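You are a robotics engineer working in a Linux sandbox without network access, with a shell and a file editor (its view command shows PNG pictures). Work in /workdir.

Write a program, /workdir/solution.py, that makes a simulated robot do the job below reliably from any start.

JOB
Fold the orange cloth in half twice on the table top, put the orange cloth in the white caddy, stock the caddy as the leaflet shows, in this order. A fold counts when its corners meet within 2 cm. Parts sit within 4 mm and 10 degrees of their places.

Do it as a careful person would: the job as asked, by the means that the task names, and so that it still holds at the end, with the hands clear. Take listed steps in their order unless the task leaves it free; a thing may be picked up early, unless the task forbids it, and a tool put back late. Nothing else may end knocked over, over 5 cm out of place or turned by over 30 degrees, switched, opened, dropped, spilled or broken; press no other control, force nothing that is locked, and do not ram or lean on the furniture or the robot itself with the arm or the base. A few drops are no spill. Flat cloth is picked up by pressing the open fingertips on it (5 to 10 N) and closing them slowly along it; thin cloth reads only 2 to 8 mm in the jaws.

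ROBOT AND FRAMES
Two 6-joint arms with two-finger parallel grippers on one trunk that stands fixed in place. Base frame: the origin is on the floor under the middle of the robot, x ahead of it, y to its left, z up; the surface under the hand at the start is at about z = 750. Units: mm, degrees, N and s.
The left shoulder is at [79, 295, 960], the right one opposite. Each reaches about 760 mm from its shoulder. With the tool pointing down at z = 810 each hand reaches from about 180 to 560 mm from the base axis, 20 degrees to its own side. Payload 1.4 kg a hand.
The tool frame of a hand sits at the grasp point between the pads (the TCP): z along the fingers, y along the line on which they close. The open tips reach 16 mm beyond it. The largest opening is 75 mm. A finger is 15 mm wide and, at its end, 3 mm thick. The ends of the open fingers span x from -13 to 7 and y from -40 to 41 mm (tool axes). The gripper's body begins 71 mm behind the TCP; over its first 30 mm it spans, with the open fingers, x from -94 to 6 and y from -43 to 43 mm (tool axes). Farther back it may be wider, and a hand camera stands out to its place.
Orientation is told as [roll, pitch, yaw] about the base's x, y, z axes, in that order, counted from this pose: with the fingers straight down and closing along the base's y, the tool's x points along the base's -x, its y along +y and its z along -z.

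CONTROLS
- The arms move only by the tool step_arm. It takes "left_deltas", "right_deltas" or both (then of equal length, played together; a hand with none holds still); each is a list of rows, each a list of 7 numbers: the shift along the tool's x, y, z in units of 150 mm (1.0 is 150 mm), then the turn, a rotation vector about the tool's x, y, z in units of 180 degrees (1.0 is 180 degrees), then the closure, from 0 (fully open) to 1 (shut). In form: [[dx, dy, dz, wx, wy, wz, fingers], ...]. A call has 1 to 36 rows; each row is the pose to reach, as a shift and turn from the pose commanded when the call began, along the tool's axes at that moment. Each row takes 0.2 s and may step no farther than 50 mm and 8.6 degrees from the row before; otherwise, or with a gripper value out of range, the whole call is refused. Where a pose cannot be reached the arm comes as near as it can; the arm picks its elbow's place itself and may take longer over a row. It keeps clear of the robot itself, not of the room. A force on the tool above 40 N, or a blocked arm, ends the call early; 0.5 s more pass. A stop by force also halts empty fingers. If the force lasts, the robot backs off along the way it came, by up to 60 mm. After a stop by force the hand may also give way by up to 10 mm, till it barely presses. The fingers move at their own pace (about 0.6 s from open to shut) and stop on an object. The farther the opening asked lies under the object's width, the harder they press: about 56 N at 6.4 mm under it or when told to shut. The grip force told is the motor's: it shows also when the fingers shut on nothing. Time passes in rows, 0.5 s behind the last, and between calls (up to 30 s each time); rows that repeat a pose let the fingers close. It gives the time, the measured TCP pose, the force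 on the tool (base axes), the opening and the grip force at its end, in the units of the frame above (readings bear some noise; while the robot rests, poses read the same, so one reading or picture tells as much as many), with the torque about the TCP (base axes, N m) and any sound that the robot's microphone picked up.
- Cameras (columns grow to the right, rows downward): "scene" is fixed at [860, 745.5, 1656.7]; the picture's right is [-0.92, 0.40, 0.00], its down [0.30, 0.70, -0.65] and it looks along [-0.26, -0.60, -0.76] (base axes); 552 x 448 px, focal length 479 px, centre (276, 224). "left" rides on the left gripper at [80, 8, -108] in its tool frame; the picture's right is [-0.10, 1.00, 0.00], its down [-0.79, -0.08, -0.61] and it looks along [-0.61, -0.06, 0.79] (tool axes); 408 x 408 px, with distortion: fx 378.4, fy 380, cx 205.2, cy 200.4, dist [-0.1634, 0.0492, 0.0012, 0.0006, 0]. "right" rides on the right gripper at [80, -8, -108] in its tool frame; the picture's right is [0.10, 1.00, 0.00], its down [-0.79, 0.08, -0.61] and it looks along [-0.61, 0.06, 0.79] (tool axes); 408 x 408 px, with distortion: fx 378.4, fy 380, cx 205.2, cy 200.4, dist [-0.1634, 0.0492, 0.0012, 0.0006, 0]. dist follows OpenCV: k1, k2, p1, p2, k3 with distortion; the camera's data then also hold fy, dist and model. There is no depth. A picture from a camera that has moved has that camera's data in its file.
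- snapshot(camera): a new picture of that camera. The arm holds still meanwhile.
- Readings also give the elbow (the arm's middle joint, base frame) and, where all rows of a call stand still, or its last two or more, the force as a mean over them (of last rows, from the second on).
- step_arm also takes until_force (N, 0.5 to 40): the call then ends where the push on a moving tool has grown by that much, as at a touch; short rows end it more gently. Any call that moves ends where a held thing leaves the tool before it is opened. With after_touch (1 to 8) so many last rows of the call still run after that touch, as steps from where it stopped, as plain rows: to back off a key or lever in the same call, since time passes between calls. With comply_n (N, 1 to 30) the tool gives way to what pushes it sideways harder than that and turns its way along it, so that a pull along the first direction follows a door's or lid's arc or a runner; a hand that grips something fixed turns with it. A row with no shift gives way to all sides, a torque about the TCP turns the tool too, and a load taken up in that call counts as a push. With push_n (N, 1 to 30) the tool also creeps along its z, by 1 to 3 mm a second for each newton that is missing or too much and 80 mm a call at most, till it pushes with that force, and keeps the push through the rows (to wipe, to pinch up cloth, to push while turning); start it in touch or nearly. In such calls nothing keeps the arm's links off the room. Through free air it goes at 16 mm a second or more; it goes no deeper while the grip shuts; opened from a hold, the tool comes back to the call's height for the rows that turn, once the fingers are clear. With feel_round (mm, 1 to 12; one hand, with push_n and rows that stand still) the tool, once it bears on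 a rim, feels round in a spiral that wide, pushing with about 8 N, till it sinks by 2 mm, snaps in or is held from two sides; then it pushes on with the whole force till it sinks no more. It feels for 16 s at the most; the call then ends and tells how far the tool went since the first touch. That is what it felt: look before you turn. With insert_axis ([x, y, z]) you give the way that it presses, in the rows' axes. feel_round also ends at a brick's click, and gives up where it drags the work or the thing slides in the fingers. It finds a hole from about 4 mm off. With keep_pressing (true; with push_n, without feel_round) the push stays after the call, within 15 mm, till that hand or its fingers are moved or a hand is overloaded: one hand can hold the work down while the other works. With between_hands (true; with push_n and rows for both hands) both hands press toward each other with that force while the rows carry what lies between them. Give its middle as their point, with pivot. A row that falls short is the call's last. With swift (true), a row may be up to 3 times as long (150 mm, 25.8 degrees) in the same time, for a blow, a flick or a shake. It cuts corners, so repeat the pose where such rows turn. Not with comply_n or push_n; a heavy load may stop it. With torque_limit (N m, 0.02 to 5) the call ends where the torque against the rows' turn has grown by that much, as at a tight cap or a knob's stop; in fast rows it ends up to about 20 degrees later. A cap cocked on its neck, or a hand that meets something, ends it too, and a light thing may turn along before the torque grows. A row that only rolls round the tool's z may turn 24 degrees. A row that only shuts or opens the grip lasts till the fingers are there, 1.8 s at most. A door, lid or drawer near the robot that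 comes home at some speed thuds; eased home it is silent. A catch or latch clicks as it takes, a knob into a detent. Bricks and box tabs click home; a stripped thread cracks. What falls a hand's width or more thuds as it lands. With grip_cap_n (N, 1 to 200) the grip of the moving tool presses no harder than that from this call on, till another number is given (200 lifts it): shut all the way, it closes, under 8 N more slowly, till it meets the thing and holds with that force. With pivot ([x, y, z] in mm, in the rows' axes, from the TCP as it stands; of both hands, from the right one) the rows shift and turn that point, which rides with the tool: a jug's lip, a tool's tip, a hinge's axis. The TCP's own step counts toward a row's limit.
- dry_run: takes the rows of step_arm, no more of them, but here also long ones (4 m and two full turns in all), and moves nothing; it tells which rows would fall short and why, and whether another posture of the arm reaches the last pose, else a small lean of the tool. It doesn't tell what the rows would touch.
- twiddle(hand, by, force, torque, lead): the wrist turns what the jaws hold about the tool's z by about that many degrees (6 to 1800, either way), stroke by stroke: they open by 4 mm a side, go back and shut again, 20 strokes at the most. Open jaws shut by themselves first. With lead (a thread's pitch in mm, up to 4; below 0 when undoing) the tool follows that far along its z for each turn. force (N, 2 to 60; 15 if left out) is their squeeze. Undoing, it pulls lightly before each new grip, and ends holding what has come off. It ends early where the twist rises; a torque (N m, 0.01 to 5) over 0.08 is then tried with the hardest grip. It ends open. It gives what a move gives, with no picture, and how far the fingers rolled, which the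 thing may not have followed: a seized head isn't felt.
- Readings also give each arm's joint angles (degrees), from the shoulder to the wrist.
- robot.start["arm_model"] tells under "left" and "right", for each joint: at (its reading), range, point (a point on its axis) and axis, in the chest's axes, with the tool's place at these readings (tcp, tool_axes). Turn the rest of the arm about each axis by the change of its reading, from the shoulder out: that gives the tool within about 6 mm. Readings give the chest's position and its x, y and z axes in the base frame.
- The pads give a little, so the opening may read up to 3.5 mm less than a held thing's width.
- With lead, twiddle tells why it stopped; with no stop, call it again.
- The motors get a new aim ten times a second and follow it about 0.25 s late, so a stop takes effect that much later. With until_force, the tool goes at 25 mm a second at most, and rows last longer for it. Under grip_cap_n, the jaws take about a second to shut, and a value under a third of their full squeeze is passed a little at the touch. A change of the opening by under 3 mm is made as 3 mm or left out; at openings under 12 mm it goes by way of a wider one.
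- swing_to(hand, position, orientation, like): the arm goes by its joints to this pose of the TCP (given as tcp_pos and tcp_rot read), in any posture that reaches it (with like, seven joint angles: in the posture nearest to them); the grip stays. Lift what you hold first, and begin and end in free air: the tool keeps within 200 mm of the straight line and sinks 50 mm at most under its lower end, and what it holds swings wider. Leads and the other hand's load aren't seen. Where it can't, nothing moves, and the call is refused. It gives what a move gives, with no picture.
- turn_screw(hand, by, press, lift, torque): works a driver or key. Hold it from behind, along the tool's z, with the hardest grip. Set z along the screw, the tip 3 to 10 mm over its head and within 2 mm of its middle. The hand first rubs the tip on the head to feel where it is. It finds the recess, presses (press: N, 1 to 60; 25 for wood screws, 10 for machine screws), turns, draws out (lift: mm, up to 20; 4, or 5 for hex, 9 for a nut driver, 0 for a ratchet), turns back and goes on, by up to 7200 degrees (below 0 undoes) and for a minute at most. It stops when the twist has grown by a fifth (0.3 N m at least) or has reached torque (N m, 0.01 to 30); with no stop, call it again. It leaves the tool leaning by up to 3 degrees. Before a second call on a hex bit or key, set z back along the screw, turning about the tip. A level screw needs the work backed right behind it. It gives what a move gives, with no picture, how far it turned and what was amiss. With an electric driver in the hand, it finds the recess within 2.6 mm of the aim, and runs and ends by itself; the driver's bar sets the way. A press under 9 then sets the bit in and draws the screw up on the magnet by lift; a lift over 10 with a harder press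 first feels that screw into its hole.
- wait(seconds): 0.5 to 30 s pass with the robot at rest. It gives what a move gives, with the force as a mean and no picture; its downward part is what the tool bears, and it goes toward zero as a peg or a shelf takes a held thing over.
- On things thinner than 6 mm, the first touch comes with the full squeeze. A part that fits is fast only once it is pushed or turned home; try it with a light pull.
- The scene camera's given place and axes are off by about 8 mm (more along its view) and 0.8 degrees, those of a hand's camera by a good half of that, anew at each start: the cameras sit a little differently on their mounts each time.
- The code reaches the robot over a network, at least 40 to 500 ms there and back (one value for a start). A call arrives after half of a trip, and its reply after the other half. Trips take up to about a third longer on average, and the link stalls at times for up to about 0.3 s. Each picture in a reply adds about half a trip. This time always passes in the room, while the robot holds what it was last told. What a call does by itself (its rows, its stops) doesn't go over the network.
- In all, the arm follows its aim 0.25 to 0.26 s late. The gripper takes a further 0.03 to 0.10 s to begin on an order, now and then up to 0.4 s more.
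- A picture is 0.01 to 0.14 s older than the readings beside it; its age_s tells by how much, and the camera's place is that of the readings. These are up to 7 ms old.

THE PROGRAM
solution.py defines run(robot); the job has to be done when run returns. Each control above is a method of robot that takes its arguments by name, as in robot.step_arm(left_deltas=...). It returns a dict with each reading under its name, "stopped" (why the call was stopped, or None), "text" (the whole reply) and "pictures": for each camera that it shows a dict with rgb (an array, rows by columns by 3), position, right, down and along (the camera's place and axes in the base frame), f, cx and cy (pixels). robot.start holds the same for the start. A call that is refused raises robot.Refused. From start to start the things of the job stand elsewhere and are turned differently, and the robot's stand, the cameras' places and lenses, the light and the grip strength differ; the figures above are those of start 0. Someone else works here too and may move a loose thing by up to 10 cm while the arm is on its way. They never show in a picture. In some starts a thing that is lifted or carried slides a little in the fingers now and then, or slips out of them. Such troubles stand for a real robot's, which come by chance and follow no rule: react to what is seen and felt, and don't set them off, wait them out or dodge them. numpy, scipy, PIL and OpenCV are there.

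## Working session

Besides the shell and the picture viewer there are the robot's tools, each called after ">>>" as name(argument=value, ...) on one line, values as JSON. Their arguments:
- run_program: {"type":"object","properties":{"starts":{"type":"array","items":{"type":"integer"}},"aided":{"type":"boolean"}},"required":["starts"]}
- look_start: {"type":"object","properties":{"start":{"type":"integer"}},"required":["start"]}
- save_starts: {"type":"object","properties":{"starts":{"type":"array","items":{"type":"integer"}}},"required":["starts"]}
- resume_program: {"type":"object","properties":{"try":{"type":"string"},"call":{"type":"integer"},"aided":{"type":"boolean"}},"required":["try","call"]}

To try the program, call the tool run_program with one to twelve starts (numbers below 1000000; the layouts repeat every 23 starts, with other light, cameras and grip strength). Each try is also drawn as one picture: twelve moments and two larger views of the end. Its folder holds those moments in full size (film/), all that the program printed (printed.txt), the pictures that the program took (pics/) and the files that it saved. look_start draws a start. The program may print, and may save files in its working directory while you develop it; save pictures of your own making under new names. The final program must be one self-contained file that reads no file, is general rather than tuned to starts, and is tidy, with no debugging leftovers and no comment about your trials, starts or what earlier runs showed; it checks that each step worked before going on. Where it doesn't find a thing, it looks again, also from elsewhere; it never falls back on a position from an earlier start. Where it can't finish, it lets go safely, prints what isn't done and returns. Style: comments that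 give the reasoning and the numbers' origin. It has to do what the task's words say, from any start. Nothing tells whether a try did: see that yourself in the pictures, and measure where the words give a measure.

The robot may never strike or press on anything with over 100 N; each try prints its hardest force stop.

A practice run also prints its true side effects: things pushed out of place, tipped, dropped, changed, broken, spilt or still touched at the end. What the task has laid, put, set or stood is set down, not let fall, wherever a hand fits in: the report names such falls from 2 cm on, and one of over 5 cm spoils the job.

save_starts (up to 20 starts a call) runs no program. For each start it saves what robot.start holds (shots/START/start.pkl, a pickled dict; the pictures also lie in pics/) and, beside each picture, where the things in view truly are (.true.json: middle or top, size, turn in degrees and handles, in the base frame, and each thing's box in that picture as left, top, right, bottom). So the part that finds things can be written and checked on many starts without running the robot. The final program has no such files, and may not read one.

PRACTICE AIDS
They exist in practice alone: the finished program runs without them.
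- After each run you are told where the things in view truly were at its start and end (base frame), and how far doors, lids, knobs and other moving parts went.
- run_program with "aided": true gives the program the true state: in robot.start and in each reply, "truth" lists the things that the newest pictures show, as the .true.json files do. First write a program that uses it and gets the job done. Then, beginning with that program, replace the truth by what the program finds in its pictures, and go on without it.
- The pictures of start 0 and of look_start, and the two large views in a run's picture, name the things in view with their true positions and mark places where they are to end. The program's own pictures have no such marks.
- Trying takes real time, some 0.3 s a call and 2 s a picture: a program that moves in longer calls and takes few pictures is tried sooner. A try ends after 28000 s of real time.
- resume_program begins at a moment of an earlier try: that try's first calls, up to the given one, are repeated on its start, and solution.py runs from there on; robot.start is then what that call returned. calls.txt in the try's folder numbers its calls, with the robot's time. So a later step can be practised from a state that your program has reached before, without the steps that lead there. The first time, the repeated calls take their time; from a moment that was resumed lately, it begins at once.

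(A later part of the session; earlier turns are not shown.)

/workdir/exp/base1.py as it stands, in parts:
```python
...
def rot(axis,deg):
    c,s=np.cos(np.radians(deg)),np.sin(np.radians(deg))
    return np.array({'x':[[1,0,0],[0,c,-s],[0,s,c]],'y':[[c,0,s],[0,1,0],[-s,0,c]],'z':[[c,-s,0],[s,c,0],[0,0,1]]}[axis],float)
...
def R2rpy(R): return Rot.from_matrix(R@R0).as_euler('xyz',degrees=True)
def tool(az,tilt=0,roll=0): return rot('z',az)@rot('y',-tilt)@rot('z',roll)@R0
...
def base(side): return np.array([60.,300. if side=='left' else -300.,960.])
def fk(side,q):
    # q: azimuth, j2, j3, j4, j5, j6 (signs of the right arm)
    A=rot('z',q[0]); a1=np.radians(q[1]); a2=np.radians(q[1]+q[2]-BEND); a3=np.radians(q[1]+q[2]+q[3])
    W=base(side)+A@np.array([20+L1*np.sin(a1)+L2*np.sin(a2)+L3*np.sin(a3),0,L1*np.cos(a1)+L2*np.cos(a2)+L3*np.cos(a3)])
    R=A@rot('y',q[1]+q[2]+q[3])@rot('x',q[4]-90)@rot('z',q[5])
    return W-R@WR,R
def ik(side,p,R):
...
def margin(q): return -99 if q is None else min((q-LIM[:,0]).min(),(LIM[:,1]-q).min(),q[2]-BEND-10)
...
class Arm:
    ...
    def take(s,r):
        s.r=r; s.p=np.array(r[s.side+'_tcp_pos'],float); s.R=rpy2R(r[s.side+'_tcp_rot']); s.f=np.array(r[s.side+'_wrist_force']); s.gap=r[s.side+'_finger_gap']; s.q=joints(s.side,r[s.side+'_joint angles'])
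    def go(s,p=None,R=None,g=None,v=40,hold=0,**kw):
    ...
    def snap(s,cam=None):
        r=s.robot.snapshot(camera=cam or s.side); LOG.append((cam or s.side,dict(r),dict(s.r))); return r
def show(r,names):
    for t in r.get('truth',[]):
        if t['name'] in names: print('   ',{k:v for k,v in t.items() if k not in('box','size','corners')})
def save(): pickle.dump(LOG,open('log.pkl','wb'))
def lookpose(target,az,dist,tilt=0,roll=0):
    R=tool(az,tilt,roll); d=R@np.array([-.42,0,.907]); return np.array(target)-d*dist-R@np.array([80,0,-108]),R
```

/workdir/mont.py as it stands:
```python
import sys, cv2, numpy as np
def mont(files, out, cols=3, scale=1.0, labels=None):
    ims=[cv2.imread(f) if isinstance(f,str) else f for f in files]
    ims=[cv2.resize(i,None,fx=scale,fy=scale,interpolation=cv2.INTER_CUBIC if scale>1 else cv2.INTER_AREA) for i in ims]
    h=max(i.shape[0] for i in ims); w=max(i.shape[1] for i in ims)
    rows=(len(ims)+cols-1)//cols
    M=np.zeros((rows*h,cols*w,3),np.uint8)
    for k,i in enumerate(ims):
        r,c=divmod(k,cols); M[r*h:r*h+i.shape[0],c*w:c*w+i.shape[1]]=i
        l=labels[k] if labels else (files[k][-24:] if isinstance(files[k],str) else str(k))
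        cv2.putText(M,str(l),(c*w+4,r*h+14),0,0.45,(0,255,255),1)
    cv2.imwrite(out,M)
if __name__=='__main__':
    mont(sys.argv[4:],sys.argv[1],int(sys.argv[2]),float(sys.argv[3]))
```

View /workdir/tmp/a.png

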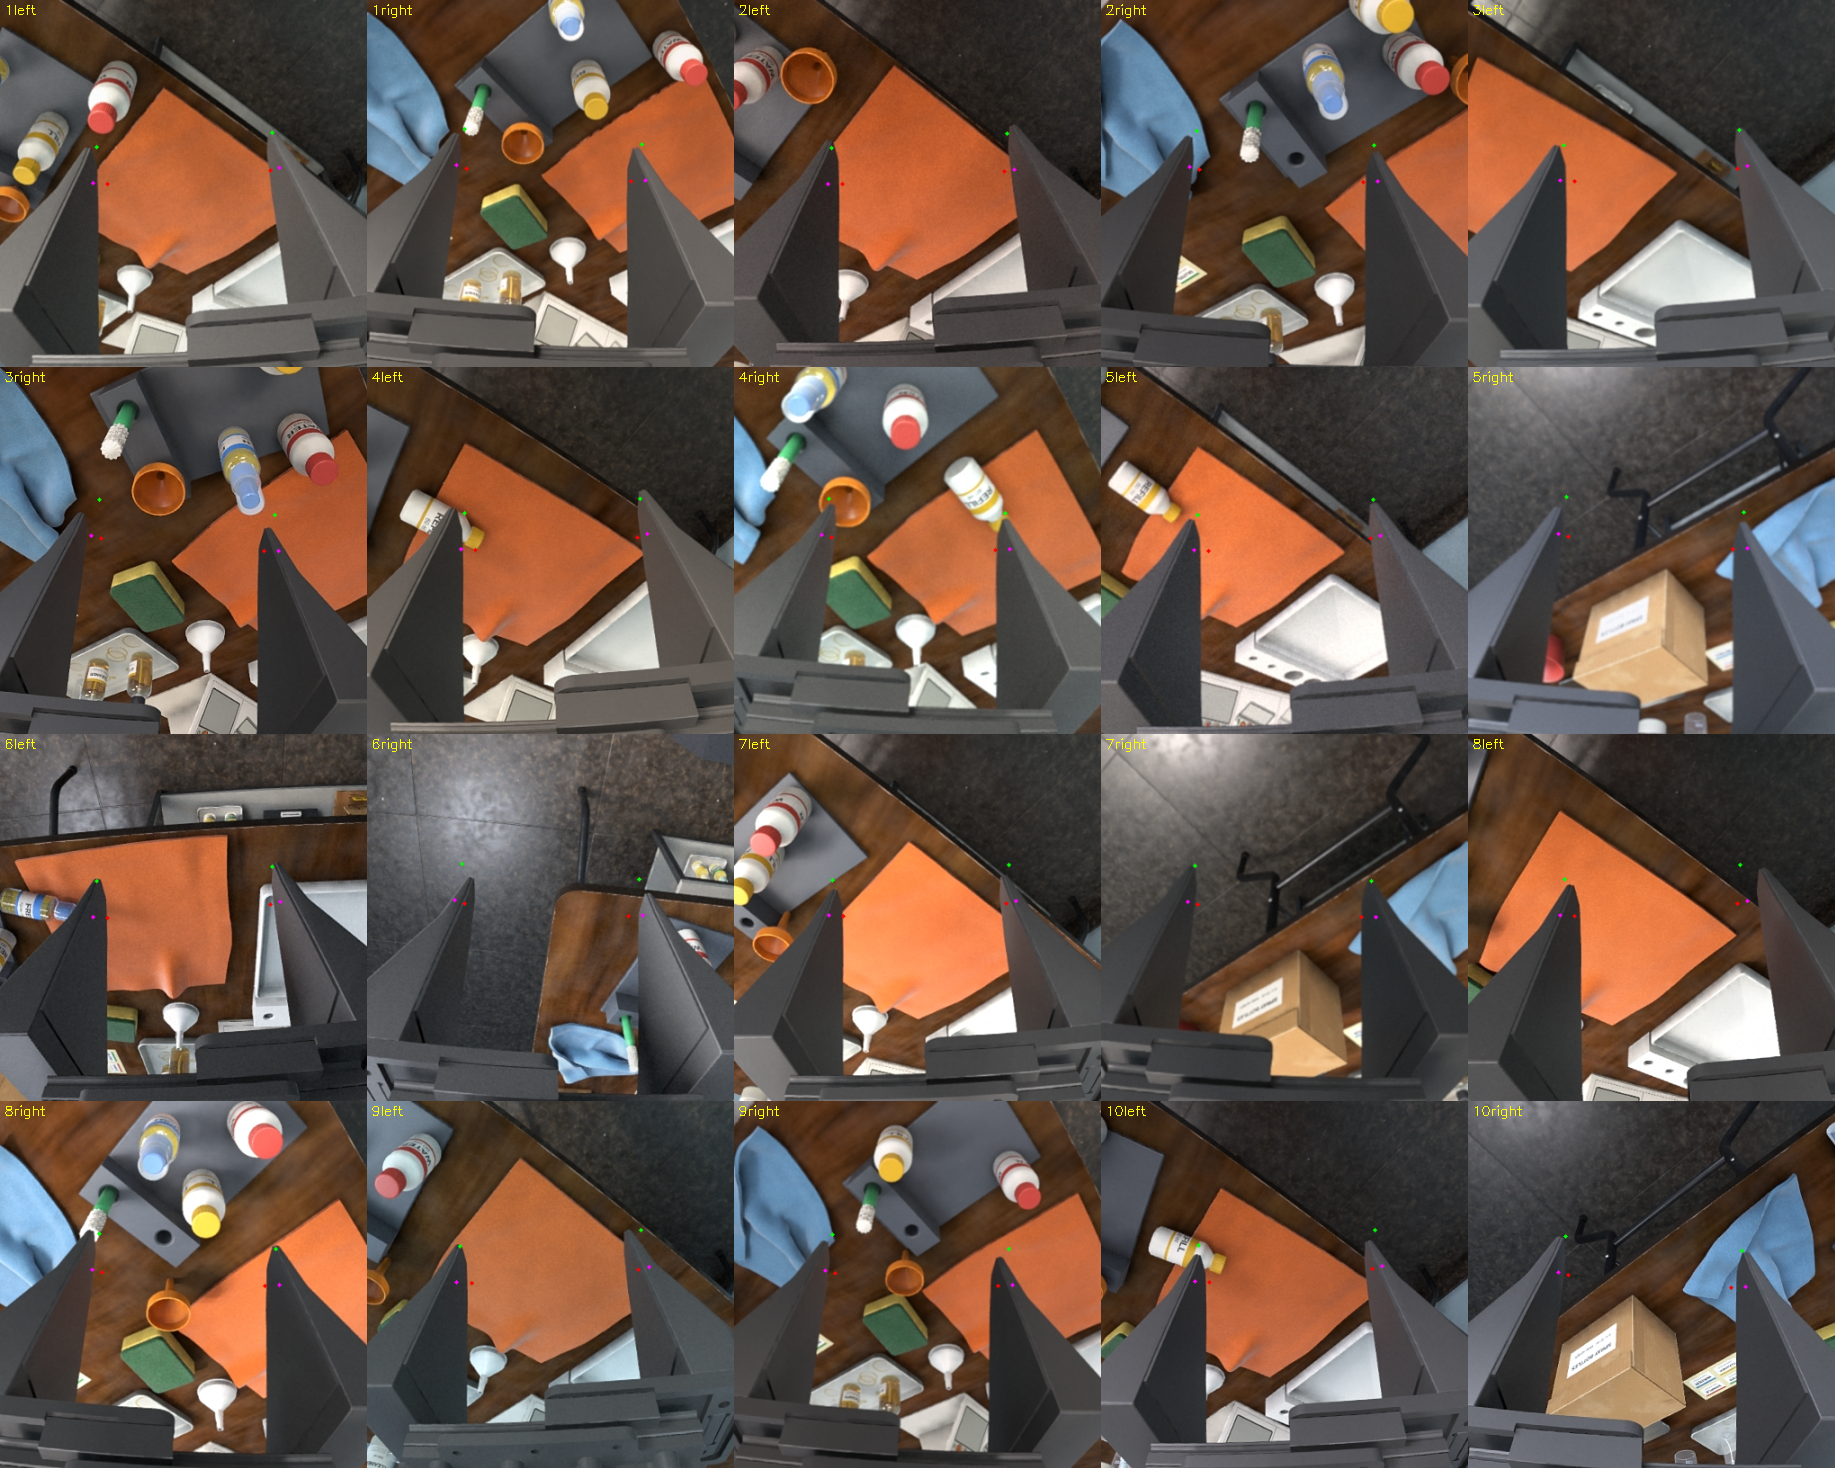

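```bash
cd /workdir; cat >> exp/base1.py <<'E'
def local(robot):
    for t in robot.start['truth']:
        if t['name']=='white caddy' and 'top' in t:
            A=rot('z',t['yaw']); o=np.array([*t['top'][:2],0.]); return (lambda x,y,z: o+A@np.array([x,y,z],float)),t['yaw']
def pathok(a,p,R):
    w=Rot.from_matrix(a.cR.T@R).as_rotvec()
    return all(margin(ik(a.side,a.cp+(p-a.cp)*k,a.cR@Rot.from_rotvec(w*k).as_matrix()))>2 for k in np.linspace(.1,1,10))
def swing(a,p,R):
    t=a.r['time_s']
    r=a.robot.swing_to(hand=a.side,position=[float(x) for x in p],orientation=[float(x) for x in R2rpy(R)]); a.take(r); a.cp=np.array(p,float); a.cR=R
    print('swing',a.cp,'e',a.p-a.cp,'dq',a.q-ik(a.side,a.cp,R),'dt',r['time_s']-t,r['stopped'])
def azim(side,p): d=p-base(side); return np.degrees(np.arctan2(d[1],d[0]))
E
cat > exp/e3.py <<'E'
def run(robot):
    L=Arm(robot,'left'); Rr=Arm(robot,'right'); W,yaw=local(robot)
    t=time.time(); rng=np.random.default_rng(int(L.p[0]*10)); ID=[]
    swing(Rr,[250,-400,980],tool(0))
    swing(L,L.p+[0,0,0],tool(0))
    n=0
    while n<8:
        tg=W(rng.uniform(20,150),rng.uniform(-30,80),760)
        p,R=lookpose(tg,azim('left',tg)+rng.uniform(-50,50),rng.uniform(280,420),rng.uniform(-10,30))
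        R=R@rot('x',rng.uniform(-12,12))
        if p[2]<900 or margin(ik('left',p,R))<6 or not pathok(L,p,R) or p[1]<-50: continue
        n+=1; q0=L.q
        L.go(p,R); q1=L.q
        r=robot.wait(seconds=0.7); L.take(r); print('   settle',L.q-q1,'dir',ik('left',p,R)-q0)
        L.snap()
        if n%2==0:
            qt=ik('left',p,R); qc=qt.copy()
            for k in range(2):
                qc=qc+(qt-L.q); L.go(*fk('left',qc)); print('   left',L.q-qt,L.p-p)
    R=tool(yaw+90,30)
    p=W(122.5,-20,850); print(margin(ik('left',p,R)))
    L.go(p,R,.3)
    for z in (795,):
        p=W(122.5,-20,z); L.go(p,R); 
        L.go(L.cp+p-L.p)
    L.snap()
    L.go(L.cp+[0,0,-25],v=10)
    L.snap()
    r=L.go(g=1); show(r,['white caddy'])
    L.snap()
    c0=W(0,28,0); g0=L.cp-c0; R0_=L.cR
    for x,y,a in[(30,0,-15),(50,-5,-40),(65,-10,-65),(85,-20,-90),(130,-25,-90)]:
        p=W(x,y,0)+rot('z',a)@g0; R=rot('z',a)@R0_@rot('y',0)
        if margin(ik('left',p,R))<2: print('no',x,y,a);break
        r=L.go(p,R,v=15); print('want',W(x,y,0),yaw+a); show(r,['white caddy'])
    L.go(g=.3); L.go(L.cp+[0,0,100])
    r=L.snap('scene');show(r,['white caddy'])
    print('real',time.time()-t)
    save()
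E
cat exp/base1.py exp/e3.py > solution.py
```

```text
(no output)
```

>>> run_program(starts=[1,2,17], aided=true)

```text
start 1: the program ran to its end; ended at 43 s after 47 calls; force stops 0; side effects: none; picture: runs/007_start1/film.png
truly, at the start (base frame, mm): orange cloth middle [502.0, 29.0, 754.0], its own corners [[510.0, 203.0, 754.0], [327.0, 34.0, 753.0], [505.0, -136.0, 753.0], [661.0, 13.0, 753.0]], 98% lying open; table top top [885.0, -34.0, 750.0], turned -45.0 degrees; white caddy top [723.0, 210.0, 754.0], turned -135.0 degrees; sealed blue spray middle [275.0, -134.0, 814.0], turned 153.0 degrees; small refill bottle middle [352.0, -98.0, 800.0], turned -96.0 degrees; small water bottle middle [310.0, -10.0, 794.0], turned 64.0 degrees; orange funnel middle [417.0, -164.0, 787.0], turned -45.0 degrees; neck brush middle [370.0, -211.0, 812.0], turned -45.0 degrees; kit board middle [351.0, -138.0, 769.0], turned -135.0 degrees; wiping cloth middle [429.0, -343.0, 760.0], its own corners [[440.0, -290.0, 753.0], [548.0, -319.0, 753.0], [481.0, -387.0, 760.0], [297.0, -335.0, 767.0]], 65% lying open; sponge middle [580.0, -169.0, 766.0]
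truly, at the end (base frame, mm): orange cloth middle [502.0, 29.0, 754.0], its own corners [[510.0, 203.0, 754.0], [327.0, 34.0, 753.0], [505.0, -136.0, 753.0], [661.0, 13.0, 753.0]], 98% lying open; table top top [885.0, -34.0, 750.0], turned -45.0 degrees; white caddy top [713.0, 223.0, 754.0], turned -141.0 degrees; small water bottle middle [310.0, -10.0, 794.0], turned 64.0 degrees; orange funnel middle [417.0, -164.0, 787.0], turned -45.0 degrees; neck brush middle [370.0, -211.0, 812.0], turned -45.0 degrees; white caddy middle [730.0, 202.0, 768.0], turned -141.0 degrees; wiping cloth middle [429.0, -343.0, 760.0], its own corners [[440.0, -290.0, 753.0], [548.0, -319.0, 753.0], [481.0, -387.0, 760.0], [297.0, -335.0, 767.0]], 65% lying open; small funnel middle [665.0, -78.0, 784.0], turned -45.0 degrees; kit board middle [351.0, -138.0, 769.0], turned -135.0 degrees; bottle carton lid middle [569.0, -527.0, 878.0], turned to -0.0 degrees (shut 0.0, open 150.0); sponge middle [580.0, -169.0, 766.0]; black spray button middle [740.0, -172.0, 863.0], slid to -0.0 (shut 0.0, open 6.0); sprayer middle [740.0, -172.0, 806.0], turned -5.0 degrees; bottle carton middle [576.0, -519.0, 814.0], turned -45.0 degrees; spray bottle middle [740.0, -172.0, 798.0], turned -5.0 degrees
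truly, parts that move: bottle carton lid turns from 0 (shut) to 150 (open) degrees: -0 at the start, -0 to -0 on the way, -0 at the end; black spray button slides from 0 (shut) to 6 (open) mm: -0 at the start, -0 to -0 on the way, -0 at the end
0.2  1.1] dq [ 0.2 -1.2  1.1 -0.2 -0.7 -0.6] F [-3.3  0.2  0.2] gap 75.0 t 30.6  
   left [-0.1  0.4 -0.6  0.1 -0.4 -0. ] [ 2.  -0.1  0.2]
go l [571.4 213.6 918.5] e [-0.6  3.7  4. ] r [ 0.7 -0.4  0.9] dq [ 0.1 -0.9  0.7 -0.2 -1.  -0.5] F [-0.6 -1.4  0. ] gap 75.0 t 31.4  
   left [-0.1  0.3 -0.4 -0.  -0.3  0.2] [ 1.9 -0.4 -0.2]
9.946641984126366
go l [622.2 137.5 850. ] e [-6.9  2.9  4.3] r [ 0.1  0.9 -1.9] dq [ 0.2 -1.3  1.2  1.4  1.   2. ] F [-3.1  0.1 -0.1] gap 53.0 t 32.5  
go l [622.2 137.5 795. ] e [-7.2  1.8  7.5] r [ 0.2  1.5 -0.5] dq [ 0.1 -0.8 -0.4  3.   0.5  0.5] F [-0.5 -0.1  0.8] gap 53.0 t 33.5  
go l [629.5 135.7 787.5] e [-0.5 -0.  11. ] r [-0.3 -0.4 -0.5] dq [ 0.1 -1.6  0.9  0.5  0.4  0.5] F [-4.3  1.1  0.4] gap 53.0 t 34.5  
go l [629.5 135.7 762.5] e [ 1.9 -1.  17.3] r [-0.4 -0.9 -0.5] dq [ 0.  -1.7 -0.2  1.2  0.4  0.5] F [-1.   0.8  0.2] gap 53.0 t 35.7  
go l [629.5 135.7 762.5] e [ 2.2 -2.4 17.2] r [-0.8 -0.9 -0.4] dq [ 0.  -1.7 -0.3  0.9  0.7  0.2] F [-1.8  0.   5.3] gap 3.4 t 36.9  
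    {'name': 'white caddy', 'top': [725.0, 211.0, 754.0], 'yaw': -135.0}
    {'name': 'white caddy', 'centre': [744.0, 191.0, 768.0], 'yaw': -135.0, 'tilt': 0, 'foot_top_z': [750.0, 786.0]}
go l [578.2 165.5 762.5] e [ 31.3 -10.1  15.6] r [-1.8 -6.7  1.5] dq [-0.4  0.1 -1.7 -6.  -0.4 -2.1] F [ 4.5 -1.6  2.7] gap 3.5 t 38.4  
want [701.8 188.8   0. ] -150.0
    {'name': 'white caddy', 'top': [713.0, 222.0, 754.0], 'yaw': -140.0}
    {'name': 'white caddy', 'centre': [731.0, 200.0, 768.0], 'yaw': -140.0, 'tilt': 0, 'foot_top_z': [750.0, 786.0]}
go l [573.4 178.9 762.5] e [12.2  4.4 19.3] r [-2.1 -5.1  6.9] dq [  0.9  -7.4  11.1 -12.6   0.1  -7.1] F [-0.3 -0.4  0.1] gap 0.0 t 40.2 stopped in row 3 (left hand): the held thing left the tool;  
want [684.1 178.2   0. ] -175.0
    {'name': 'white caddy', 'top': [713.0, 223.0, 754.0], 'yaw': -141.0}
    {'name': 'white caddy', 'centre': [730.0, 202.0, 768.0], 'yaw': -141.0, 'tilt': 0, 'foot_top_z': [750.0, 786.0]}
no 65 -10 -65
go l [573.4 178.9 762.5] e [12.2  4.1 19.5] r [-2.2 -5.1  6.9] dq [  0.9  -7.4  11.1 -12.6   0.1  -7.1] F [ 0.4  0.6 -0.7] gap 52.5 t 41.3  
go l [573.4 178.9 862.5] e [8.8 5.8 7.2] r [-2.4 -6.   7. ] dq [  0.9 -11.1  20.6 -19.3   0.1  -7.1] F [-1.1 -0.7  0.2] gap 52.5 t 42.5  
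    {'name': 'white caddy', 'top': [713.0, 223.0, 754.0], 'yaw': -141.0}
    {'name': 'white caddy', 'centre': [730.0, 202.0, 768.0], 'yaw': -141.0, 'tilt': 0, 'foot_top_z': [750.0, 786.0]}
real 96.18164706230164

start 2: the program ran to its end; ended at 50 s after 47 calls; force stops 0; side effects: none; picture: runs/007_start2/film.png
truly, at the start (base frame, mm): orange cloth middle [500.0, 116.0, 754.0], its own corners [[505.0, 290.0, 754.0], [326.0, 118.0, 753.0], [507.0, -48.0, 753.0], [660.0, 104.0, 753.0]], 97% lying open; table top top [885.0, 36.0, 750.0], turned -45.0 degrees; white caddy top [723.0, 281.0, 754.0], turned -135.0 degrees; sealed blue spray middle [324.0, -83.0, 814.0], turned -50.0 degrees; small refill bottle middle [266.0, -46.0, 800.0], turned -121.0 degrees; small water bottle middle [306.0, -7.0, 800.0], turned -50.0 degrees; orange funnel middle [310.0, 51.0, 781.0], turned 35.0 degrees; neck brush middle [368.0, -138.0, 812.0], turned -50.0 degrees; kit board middle [354.0, -64.0, 769.0], turned -140.0 degrees; wiping cloth middle [429.0, -272.0, 760.0], its own corners [[439.0, -219.0, 753.0], [548.0, -249.0, 753.0], [480.0, -316.0, 760.0], [297.0, -264.0, 767.0]], 65% lying open; sponge middle [580.0, -99.0, 766.0]; label middle [635.0, -263.0, 751.0], turned -45.0 degrees; small funnel middle [665.0, -7.0, 784.0], turned -45.0 degrees; label middle [659.0, -239.0, 751.0], turned -45.0 degrees; bottle carton lid middle [569.0, -457.0, 878.0], turned to -0.0 degrees (shut 0.0, open 150.0); black spray button middle [740.0, -101.0, 863.0], slid to -0.0 (shut 0.0, open 6.0)
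truly, at the end (base frame, mm): orange cloth middle [495.0, 118.0, 755.0], its own corners [[505.0, 290.0, 754.0], [326.0, 118.0, 753.0], [507.0, -48.0, 753.0], [580.0, 141.0, 753.0]], 87% lying open; white caddy top [691.0, 273.0, 754.0], turned -172.0 degrees; sealed blue spray middle [324.0, -83.0, 814.0], turned -50.0 degrees; small refill bottle middle [266.0, -46.0, 800.0], turned -121.0 degrees; small water bottle middle [306.0, -7.0, 800.0], turned -50.0 degrees; orange funnel middle [310.0, 51.0, 781.0], turned 35.0 degrees; neck brush middle [368.0, -138.0, 812.0], turned -50.0 degrees; white caddy middle [695.0, 245.0, 768.0], turned -172.0 degrees; wiping cloth middle [429.0, -272.0, 760.0], its own corners [[439.0, -219.0, 753.0], [548.0, -249.0, 753.0], [480.0, -316.0, 760.0], [297.0, -264.0, 767.0]], 65% lying open; small funnel middle [665.0, -7.0, 784.0], turned -45.0 degrees; bottle carton lid middle [569.0, -457.0, 878.0], turned to -0.0 degrees (shut 0.0, open 150.0); bottle carton middle [576.0, -449.0, 814.0], turned -45.0 degrees; sponge middle [580.0, -99.0, 766.0]; kit board middle [354.0, -64.0, 769.0], turned -140.0 degrees; sprayer middle [740.0, -101.0, 806.0], turned -5.0 degrees; black spray button middle [740.0, -101.0, 863.0], slid to -0.0 (shut 0.0, open 6.0)
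truly, parts that move: bottle carton lid turns from 0 (shut) to 150 (open) degrees: -0 at the start, -0 to -0 on the way, -0 at the end; black spray button slides from 0 (shut) to 6 (open) mm: -0 at the start, -0 to -0 on the way, -0 at the end
 [-26.1 -18.4  18.6  -1.1 -26.2 -43.5]
go l [430.9 131.9 942.3] e [ 2.2 -2.4 -1.7] r [-0.3  0.8 -1.2] dq [ 0.3  1.1 -1.1  0.4  1.2  1.1] F [ 2.5 -0.3  0. ] gap 75.0 t 35.1  
   left [0.1 0.2 0.2 0.2 0.3 0.4] [-1.5  0.6 -2.4]
go l [432.4 131.2 944.8] e [ 1.4 -0.7 -4.1] r [-0.   1.1 -0.8] dq [ 0.4  1.3 -0.9  0.5  0.9  0.8] F [ 3.2 -1.5  1.1] gap 75.0 t 36.0  
   left [ 0.1  0.2  0.2  0.2 -0.3 -0.3] [-0.8  1.6 -2.3]
19.83715200724729
go l [622.2 208.5 850. ] e [8.9 1.7 8.3] r [ 0.2 -2.3  3. ] dq [-0.1 -1.2  1.  -2.9 -1.8 -2.6] F [-2.9  1.  -0.1] gap 53.0 t 38.5  
go l [622.2 208.5 795. ] e [-6.   2.   9.9] r [0.8 0.9 0.7] dq [-0.1 -1.6  0.6  1.9 -0.9 -0.4] F [ 1.1  0.1 -0.5] gap 53.0 t 39.6  
go l [628.3 206.5 785.1] e [-8.   2.7  3.9] r [0.7 0.6 0.6] dq [-0.  -2.4  3.7 -0.7 -0.8 -0.3] F [-4.6 -0.2  0.1] gap 53.0 t 40.5  
go l [628.3 206.5 760.1] e [-4.3  2.  11.6] r [0.7 0.3 0.5] dq [-0.  -2.3  1.6  0.9 -0.8 -0.3] F [-3.9 -0.1  1.3] gap 53.0 t 42.1  
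go l [628.3 206.5 760.1] e [-3.4  0.1 11.4] r [0.  0.1 0.4] dq [-0.  -2.2  1.6  0.5 -0.1 -0.4] F [-5.6  0.6  2.8] gap 3.8 t 43.7  
    {'name': 'white caddy', 'top': [725.0, 281.0, 754.0], 'yaw': -135.0}
    {'name': 'white caddy', 'centre': [745.0, 261.0, 768.0], 'yaw': -135.0, 'tilt': 0, 'foot_top_z': [750.0, 786.0]}
go l [577.  236.6 760.1] e [ 12.4 -14.1  10.8] r [-1.1 -1.7  1.9] dq [-1.3 -0.2 -1.7 -1.5 -0.1 -3.7] F [ 4.7 -2.7  3. ] gap 3.8 t 45.5  
want [701.8 259.8   0. ] -150.0
    {'name': 'white caddy', 'top': [704.0, 269.0, 754.0], 'yaw': -149.0}
    {'name': 'white caddy', 'centre': [719.0, 245.0, 768.0], 'yaw': -149.0, 'tilt': 0, 'foot_top_z': [750.0, 786.0]}
go l [561.2 280.9 760.1] e [ 6.5 -6.   9.8] r [-1.3 -0.6  4.2] dq [-0.3 -1.7  1.5 -2.9  1.2 -5.3] F [-1.6 -0.6  0.1] gap 3.8 t 47.1  
want [684.1 249.2   0. ] -175.0
    {'name': 'white caddy', 'top': [693.0, 275.0, 754.0], 'yaw': -171.0}
    {'name': 'white caddy', 'centre': [697.0, 247.0, 768.0], 'yaw': -171.0, 'tilt': 0, 'foot_top_z': [750.0, 786.0]}
no 65 -10 -65
go l [561.2 280.9 760.1] e [ 2.6 -3.5  9. ] r [-0.8 -1.1  0.4] dq [-0.2 -1.6  1.2 -1.   0.8 -0.7] F [-3.5 -0.4  0. ] gap 52.6 t 48.4  
go l [561.2 280.9 860.1] e [  0.4  -3.  -13.4] r [-0.8  1.   0.4] dq [-0.1  1.5  0.2 -1.1  0.7 -0.6] F [-0.1  0.5 -0.4] gap 52.6 t 49.8  
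    {'name': 'white caddy', 'top': [691.0, 273.0, 754.0], 'yaw': -172.0}
    {'name': 'white caddy', 'centre': [695.0, 245.0, 768.0], 'yaw': -172.0, 'tilt': 0, 'foot_top_z': [750.0, 786.0]}
real 114.78318452835083

start 17: the program ran to its end; ended at 76 s after 50 calls; force stops 0; side effects: none; picture: runs/007_start17/film.png
truly, at the start (base frame, mm): orange cloth middle [498.0, -82.0, 754.0], its own corners [[375.0, 41.0, 754.0], [376.0, -207.0, 753.0], [621.0, -190.0, 753.0], [616.0, 25.0, 753.0]], 97% lying open; white caddy top [513.0, 210.0, 754.0], turned -90.0 degrees; sealed blue spray middle [402.0, -267.0, 814.0], turned -135.0 degrees; small refill bottle middle [467.0, -237.0, 800.0], turned 64.0 degrees; small water bottle middle [417.0, -352.0, 800.0], turned -4.0 degrees; orange funnel middle [531.0, -246.0, 787.0], turned 12.0 degrees; neck brush middle [545.0, -311.0, 812.0], turned 12.0 degrees; kit board middle [474.0, -287.0, 769.0], turned -78.0 degrees; white caddy middle [541.0, 210.0, 768.0], turned -90.0 degrees; sponge middle [680.0, -160.0, 766.0]
truly, at the end (base frame, mm): orange cloth middle [475.0, -103.0, 758.0], its own corners [[328.0, -30.0, 767.0], [378.0, -220.0, 753.0], [621.0, -184.0, 753.0], [489.0, -38.0, 758.0]], 70% lying open; white caddy top [496.0, 119.0, 754.0], turned 179.0 degrees; sealed blue spray middle [402.0, -267.0, 814.0], turned -135.0 degrees; small refill bottle middle [467.0, -237.0, 800.0], turned 64.0 degrees; small water bottle middle [417.0, -352.0, 800.0], turned -4.0 degrees; orange funnel middle [531.0, -246.0, 787.0], turned 12.0 degrees; neck brush middle [545.0, -311.0, 812.0], turned 12.0 degrees; white caddy middle [496.0, 91.0, 768.0], turned 179.0 degrees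; kit board middle [474.0, -287.0, 769.0], turned -78.0 degrees; small funnel middle [675.0, -35.0, 784.0], turned 0.0 degrees; sponge middle [680.0, -160.0, 766.0]
truly, parts that move: black spray button slides from 0 (shut) to 6 (open) mm: -0 at the start, -0 to -0 on the way, -0 at the end; white spray button slides from 0 (shut) to 6 (open) mm: -0 at the start, -0 to -0 on the way, -0 at the end
 -1.1 -0.5  0.5  1.  -0.8] F [-1.3  1.8  3.5] gap 3.7 t 60.7  
    {'name': 'white caddy', 'top': [517.0, 210.0, 755.0], 'yaw': -92.0}
    {'name': 'white caddy', 'centre': [545.0, 209.0, 769.0], 'yaw': -92.0, 'tilt': 1, 'foot_top_z': [750.0, 788.0]}
go l [437.1  70.4 763. ] e [24.  -3.8 11.3] r [-3.1 -3.5  4. ] dq [ 1.3  0.1 -1.8 -2.5 -0.8 -2.7] F [5.1 0.1 3.5] gap 3.7 t 63.5  
want [513. 180.   0.] -105.0
    {'name': 'white caddy', 'top': [504.0, 189.0, 754.0], 'yaw': -104.0}
    {'name': 'white caddy', 'centre': [531.0, 183.0, 768.0], 'yaw': -104.0, 'tilt': 0, 'foot_top_z': [750.0, 786.0]}
go l [392.9  92.8 763. ] e [ 25.3 -10.3  11.3] r [-3.2 -3.8  5.6] dq [ 0.2  0.4 -1.9 -3.7 -2.3 -5. ] F [ 4.4 -2.   1.7] gap 3.7 t 65.3  
want [508. 160.   0.] -130.0
    {'name': 'white caddy', 'top': [505.0, 179.0, 758.0], 'yaw': -126.0}
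    {'name': 'white caddy', 'centre': [527.0, 162.0, 772.0], 'yaw': -126.0, 'tilt': 2, 'foot_top_z': [750.0, 794.0]}
go l [370.2 132.7 763. ] e [ 27.4 -13.6  11.1] r [-3.8 -3.9  5. ] dq [-0.   0.3 -1.4 -6.  -0.6 -5.6] F [ 3.5 -1.4  0.4] gap 3.7 t 67.2  
want [503. 145.   0.] -155.0
    {'name': 'white caddy', 'top': [517.0, 169.0, 761.0], 'yaw': -152.0}
    {'name': 'white caddy', 'centre': [530.0, 144.0, 775.0], 'yaw': -152.0, 'tilt': 3, 'foot_top_z': [750.0, 799.0]}
go l [367.5 170.  763. ] e [ 16.3 -11.4  12.2] r [-3.5 -2.2  5. ] dq [-0.1 -1.6  0.2 -4.7  1.8 -6.2] F [-0.1  0.1  1.9] gap 3.7 t 69.0  
want [493. 125.   0.] -180.0
    {'name': 'white caddy', 'top': [512.0, 152.0, 761.0], 'yaw': -178.0}
    {'name': 'white caddy', 'centre': [513.0, 124.0, 775.0], 'yaw': -178.0, 'tilt': 2, 'foot_top_z': [750.0, 800.0]}
go l [362.5 125.  763. ] e [ 5.5  5.2 10. ] r [-1.7 -0.5  1.7] dq [ 1.8 -1.8  0.4  0.3  1.4 -0.2] F [-1.7  5.1  6. ] gap 3.7 t 70.8  
want [488.  80.   0.] -180.0
    {'name': 'white caddy', 'top': [496.0, 119.0, 757.0], 'yaw': 179.0}
    {'name': 'white caddy', 'centre': [495.0, 91.0, 771.0], 'yaw': 179.0, 'tilt': 1, 'foot_top_z': [750.0, 791.0]}
go l [362.5 125.  763. ] e [ 6.4  6.4 10.7] r [-1.7 -0.4  2.1] dq [ 2.  -1.9  0.3  0.4  1.4 -0.4] F [ 0.   0.  -1.1] gap 52.5 t 73.5  
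go l [362.5 125.  863. ] e [ 6.7 -3.2 -5.7] r [-1.3 -1.1  0.4] dq [ 0.3  0.9  0.8 -3.2  0.8 -0.3] F [-0.1  0.1  0. ] gap 52.5 t 75.2  
    {'name': 'white caddy', 'top': [496.0, 119.0, 754.0], 'yaw': 179.0}
    {'name': 'white caddy', 'centre': [496.0, 91.0, 768.0], 'yaw': 179.0, 'tilt': 0, 'foot_top_z': [750.0, 786.0]}
real 179.07200813293457
```

```bash
cd /workdir; ls runs
```

```text
003_start20
004_start0
005_start0
006_start0
007_start1
007_start17
007_start2
```

```bash
cd /workdir
grep -v "^    {" runs/007_start17/printed.txt | head -44 | cut -c1-170
```

```text
swing [ 250. -400.  980.] e [7.  1.2 0.4] dq [ 0.3  0.6 -0.9 -0.7  0.   3.5] dt 1.4 None
swing [264.   61.1 974.9] e [-0.4 -0.2  0. ] dq [ 0.2 -0.5  0.6 -0.6  0.6  0.8] dt 2.8 None
go l [ 447.   270.4 1008.7] e [-0.3 -0.9  1.4] r [ 0.6 -1.4  3.3] dq [-0.3 -1.3  1.6 -1.7 -1.3 -3.6] F [-1.2  0.9 -1. ] gap 75.1 t 5.4  
   settle [ 0.2  0.1 -0.2  0.8  0.5  2.8] dir [ 36.6  12.4 -25.8   5.7   2.1  79.8]
go l [ 421.5  126.9 1012.3] e [-0.   6.1  2. ] r [ 0.9 -0.3 -1.5] dq [ 0.4 -0.1 -0.4  0.7 -0.6  2.1] F [1.6 0.1 0.8] gap 75.1 t 10.8  
   settle [ 0.   0.   0.   0.   0.  -1.5] dir [-13.4   1.8  -2.4  -1.9   2.9 -64.2]
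go l [ 421.2  121.6 1010.5] e [1.  6.4 3.7] r [ 1.1 -0.5 -0.1] dq [ 0.5 -0.2 -0.8  0.9 -1.   0.7] F [2.1 1.1 0.4] gap 75.1 t 14.5  
   left [ 0.  -0.1 -0.4  0.2 -0.4  0.2] [0.7 1.1 1.9]
go l [ 420.3  120.4 1008.5] e [0.8 5.7 1.2] r [ 0.9 -0.4 -0.1] dq [ 0.4 -0.3  0.   0.4 -0.9  0.7] F [ 1.1 -0.4  1.1] gap 75.1 t 15.7  
   left [-0.1 -0.1  0.8 -0.5  0.1 -0. ] [-0.4 -0.8 -2.6]
go l [514.  230.9 911.4] e [-5.7 -7.4 10.3] r [-1.7  0.1  2. ] dq [-0.4 -1.1 -0.8  1.8  1.1 -2.9] F [1.  0.6 0.7] gap 75.1 t 18.2  
   settle [ 0.1  0.   0.  -1.1 -0.4  2.1] dir [  7.9  11.6   4.1 -18.2 -10.9  49.6]
go l [465.5 179.1 919.3] e [ 0.6  6.9 -5.9] r [ 1.9  0.9 -0.2] dq [ 0.3  1.3 -0.7  0.9 -1.4  0.9] F [ 2.5 -0.2  0.1] gap 75.1 t 22.7  
   settle [ 0.  -0.1  0.3 -0.5  0.8 -0.4] dir [-2.3 -7.8 12.6 -3.6 12.4 -5.4]
go l [465.2 174.9 926.3] e [  0.3   6.6 -11.5] r [ 1.5  1.8 -0.2] dq [ 0.5  2.  -0.7  0.9 -0.7  0.9] F [ 1.8 -0.1  0.2] gap 75.1 t 26.4  
   left [ 0.3  0.8 -0.4  0.4 -0.1  0.4] [-0.   2.4 -4.5]
go l [465.  172.4 930.3] e [ 1.1  6.6 -8.5] r [ 1.3  1.5 -0.1] dq [ 0.5  1.8 -0.9  1.  -0.7  0.9] F [ 1.8 -0.8  0.4] gap 75.1 t 27.6  
   left [-0.  -0.2 -0.2  0.1  0.  -0. ] [ 0.6 -0.1  2.5]
go l [457.7 184.1 915.2] e [ 1.6 -1.   5.9] r [ 0.8 -1.6  2.1] dq [-0.5 -1.5  0.9 -1.3 -1.6 -2.4] F [-1.7  1.3 -0.9] gap 75.1 t 29.1  
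   settle [0.1 0.1 0.  0.5 0.9 1.7] dir [ 1.8  1.5 -0.9  3.6  6.1 11.2]
go l [391.9  80.5 942.5] e [ 2.  -3.4 -7. ] r [-0.5  1.2 -3.7] dq [ 0.5  1.3 -0.2 -1.   2.3  3.6] F [ 2.4 -1.7  0.3] gap 75.1 t 33.8  
   settle [-0.2  0.   0.   0.  -1.4 -2.8] dir [-21.1 -11.5  12.1  -7.6 -24.1 -57.1]
go l [388.2  83.6 949.1] e [ 4.5 -1.9 -7.4] r [-0.4  0.8 -0.6] dq [ 0.5  1.5 -0.4 -0.8  1.1  0.8] F [ 1.7 -0.4  0.7] gap 75.1 t 37.6  
   left [ 0.3  0.3 -0.2  0.3  0.1 -0.1] [ 0.8  1.2 -0.8]
go l [387.5  82.5 949.8] e [ 3.4 -1.1 -7.3] r [-0.   1.  -0.2] dq [ 0.5  1.6 -0.7 -0.2  0.8  0.4] F [ 1.3 -1.4  0.3] gap 75.1 t 38.8  
   left [-0.   0.1 -0.2  0.6 -0.3 -0.4] [-1.   0.9 -0. ]
go l [430.  174.5 965.4] e [ 5.3 -1.3  2.5] r [ 0.3 -2.8  3. ] dq [-0.2 -1.6  1.7 -3.  -1.5 -3.1] F [-2.2  0.  -1.2] gap 75.1 t 40.9  
   settle [ 0.1  0.2 -0.4  2.2  0.8  2.5] dir [ 17.7  12.9 -24.3  24.   18.4  44.7]
go l [450.5 175.8 932.9] e [-5.  -0.7  7.7] r [-1.9  0.7  1.8] dq [ 0.5 -0.9 -0.5  1.5  1.7 -1.6] F [ 0.8  0.8 -0.1] gap 75.1 t 45.2  
   settle [-0.1  0.   0.  -1.  -0.9  1.1] dir [ -5.5   1.4   6.7 -10.3 -12.2  14.9]
go l [450.1 175.5 924.9] e [ 0.2  0.4 10.3] r [-1.6 -0.6  1.2] dq [ 0.6 -1.1 -0.9  0.8  1.1 -0.9] F [0.2 0.1 1.2] gap 75.1 t 48.9  
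   left [ 0.1 -0.1 -0.3  0.3  0.3 -0.3] [-0.2  0.1  2.3]
go l [450.  175.6 922.7] e [0.1 1.  8.9] r [-1.3 -0.7  1.1] dq [ 0.5 -1.2 -0.4  0.5  0.9 -0.6] F [ 0.2 -0.4  1.1] gap 75.1 t 50.1  
   left [-0.1 -0.1  0.5 -0.3 -0.3  0.3] [-0.4  0.8 -1.3]
60.07272838467637
go l [493.   87.5 850. ] e [-1.2  2.3 11.8] r [ 0.3  0.6 -2.4] dq [ 0.4 -1.1 -1.1  2.3  1.3  2.5] F [0.7 0.4 1.1] gap 52.9 t 53.0  
go l [493.   87.5 795. ] e [-3.  3.  7.] r [ 0.1  1.2 -0.6] dq [ 0.4 -0.9 -0.6  2.4  0.8  0.6] F [ 0.4  0.5 -0.3] gap 52.9 t 54.4  
go l [496.   84.5 788. ] e [-1.9  3.3  6.7] r [-0.3  0.4 -0.4] dq [ 0.5 -1.3  0.5  0.8  0.9  0.7] F [-1.8  1.9 -0.2] gap 52.9 t 55.7  
go l [496.   84.5 763. ] e [ 4.   0.1 10.8] r [-0.7 -0.4 -0.5] dq [ 0.5 -1.2 -0.5  0.9  0.9  0.6] F [-0.1  0.2  0.4] gap 52.9 t 58.3  
go l [496.   84.5 763. ] e [ 4.8 -2.  11. ] r [-1.6 -0.6  0.7] dq [ 0.5 -1.1 -0.5  0.5  1.  -0.8] F [-1.3  1.8  3.5] gap 3.7 t 60.7  
go l [437.1  70.4 763. ] e [24.  -3.8 11.3] r [-3.1 -3.5  4. ] dq [ 1.3  0.1 -1.8 -2.5 -0.8 -2.7] F [5.1 0.1 3.5] gap 3.7 t 63.5  
want [513. 180.   0.] -105.0
go l [392.9  92.8 763. ] e [ 25.3 -10.3  11.3] r [-3.2 -3.8  5.6] dq [ 0.2  0.4 -1.9 -3.7 -2.3 -5. ] F [ 4.4 -2.   1.7] gap 3.7 t 65.3  
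want [508. 160.   0.] -130.0
```

```bash
cd /workdir; python3 mont.py tmp/a.png 6 0.8 $(ls runs/007_start17/pics/*left.png | grep -v 000_) $(ls runs/007_start2/pics/*left.png | grep -v 000_)
```

```text
(no output)
```

View /workdir/tmp/a.png

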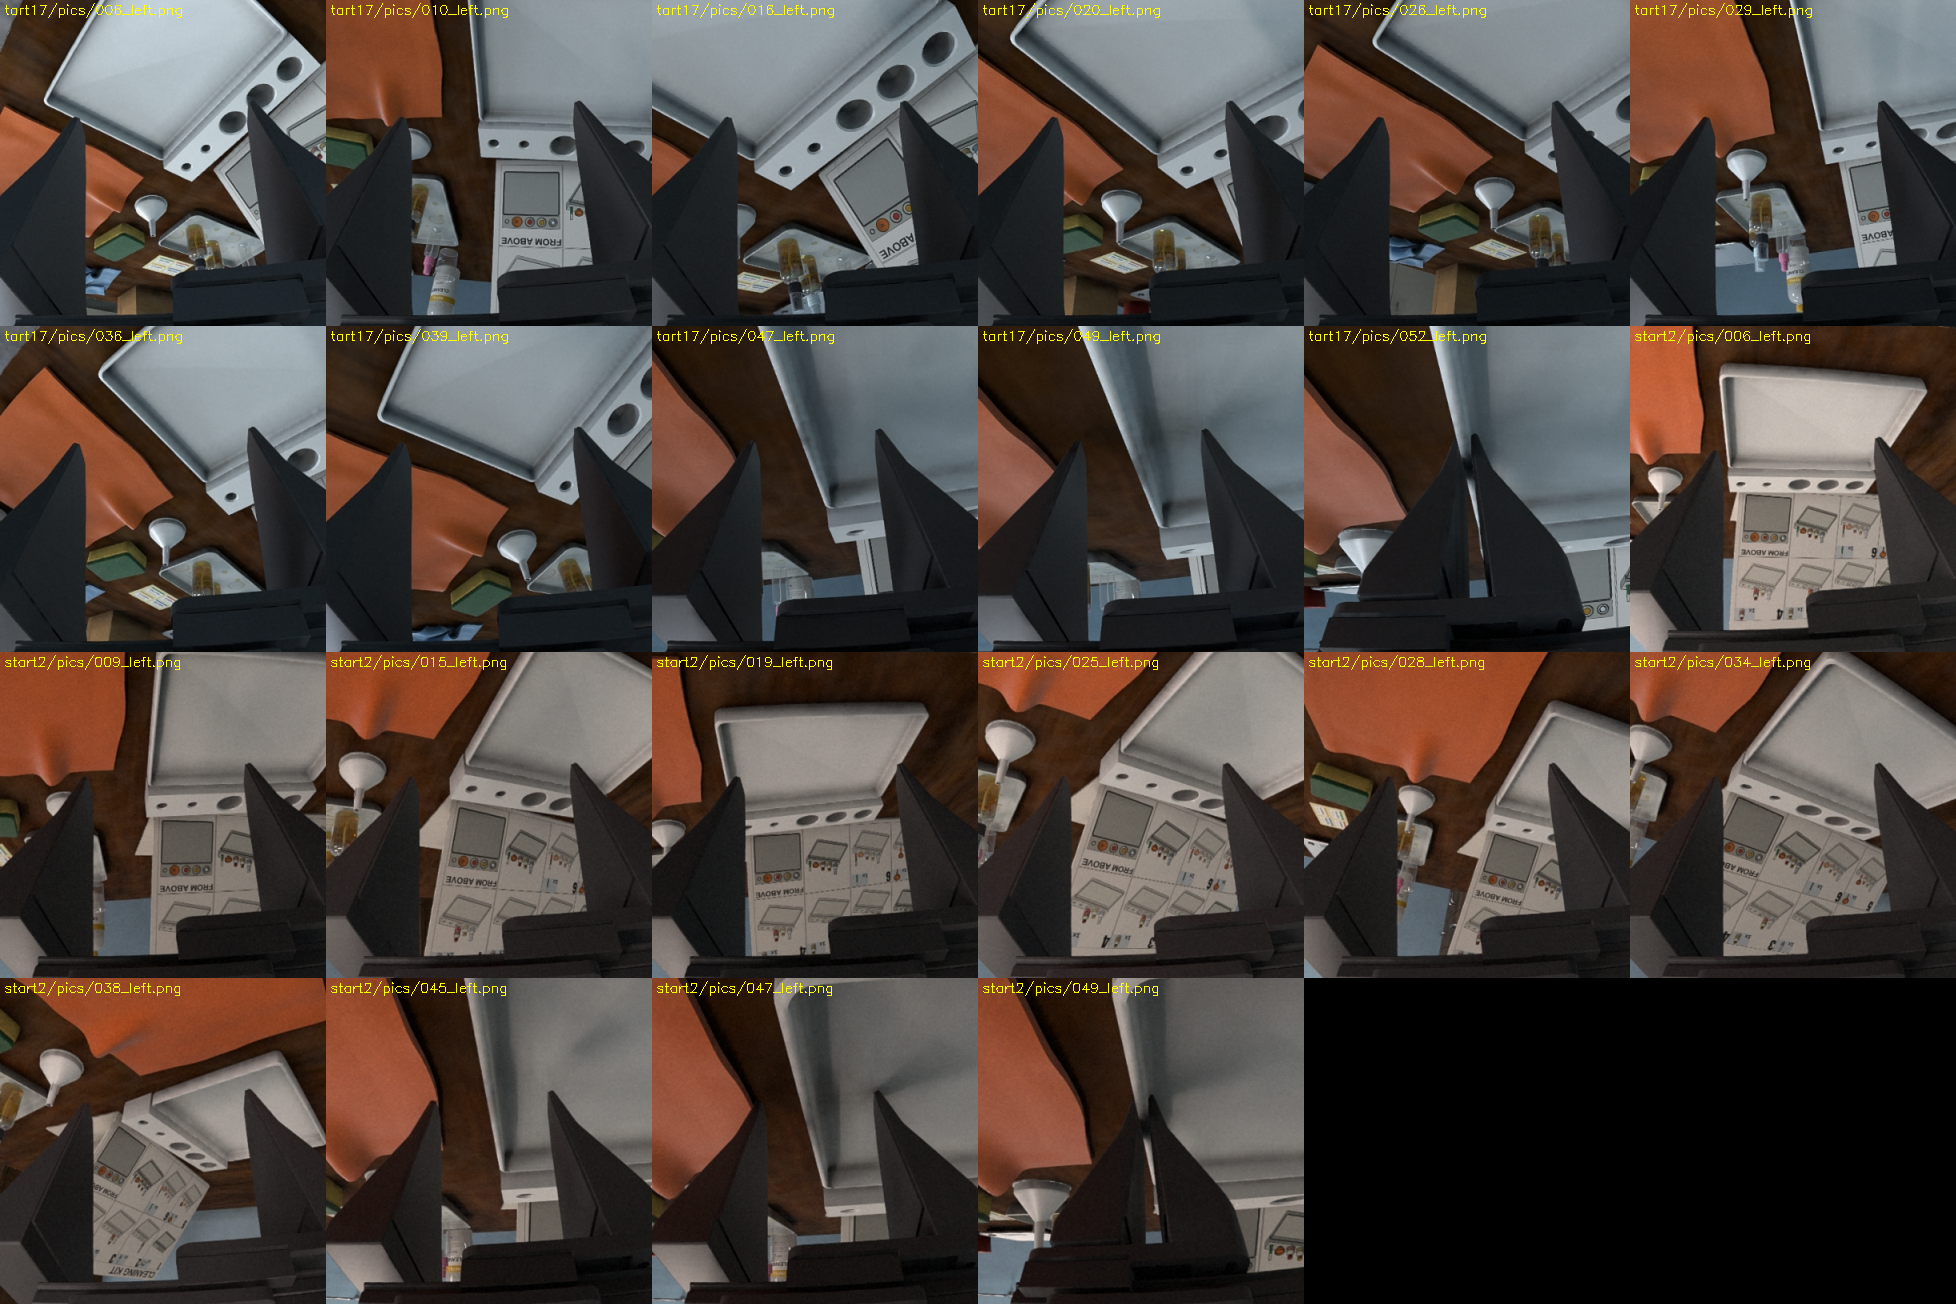

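```bash
cd /workdir; cat > an1.py <<'E'
exec(open('/workdir/exp/base1.py').read())
from mont import *
from scipy.optimize import least_squares
from scipy.ndimage import map_coordinates
def proj(c,P,pos=None,Rc=None):
    Rc=np.array([c['right'],c['down'],c['along']]).T if Rc is None else Rc; pos=c['position'] if pos is None else pos
    X=(P-pos)@Rc; x=X[:,0]/X[:,2]; y=X[:,1]/X[:,2]; k=c.get('dist',np.zeros(5)); r2=x*x+y*y; g=1+k[0]*r2+k[1]*r2*r2
    return np.c_[(x*g+2*k[2]*x*y+k[3]*(r2+2*x*x))*c['f']+c['cx'],(y*g+k[2]*(r2+2*y*y)+2*k[3]*x*y)*c.get('fy',c['f'])+c['cy']]
def caddyT(r):
    for t in r['truth']:
        if t['name']=='white caddy' and 'top' in t: return rot('z',t['yaw']),np.array([*t['top'][:2],750.])
def line(a,b,n=20): return np.linspace(a,b,n)
def circ(x,y,z,r,n=24): t=np.linspace(0,2*np.pi,n); return np.c_[x+r*np.cos(t),y+r*np.sin(t),z+0*t]
if __name__=='__main__':
  ims=[]
  for run in ['007_start17','007_start2','007_start1']:
    log=pickle.load(open(f'runs/{run}/log.pkl','rb'))
    for cam,r,rd in [log[0],log[2]]:
        c=r['pictures'][cam]; A,o=caddyT(r); im=cv2.resize(c['rgb'][:,:,::-1],None,fx=1.6,fy=1.6,interpolation=cv2.INTER_CUBIC)
        B=[(125,98,36),(125,154,36),(-125,154,36),(-125,98,36)];T=[(125,98,24),(125,-98,24),(-125,-98,24),(-125,98,24)]
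        cur=[line(B[i],B[(i+1)%4]) for i in range(4)]+[line(T[i],T[i+1]) for i in range(3)]+[circ(x,126,36,r_) for x,r_ in((-96,17),(-46,20),(6,20),(62,7),(106,8))]
        for P in cur: cv2.polylines(im,[((proj(c,P@A.T+o)+.5)*1.6).astype(np.int32)],False,(0,255,0),1)
        ims.append(im)
  mont(ims,'tmp/a.png',3,1)
E
python3 an1.py
```

```text
(no output)
```

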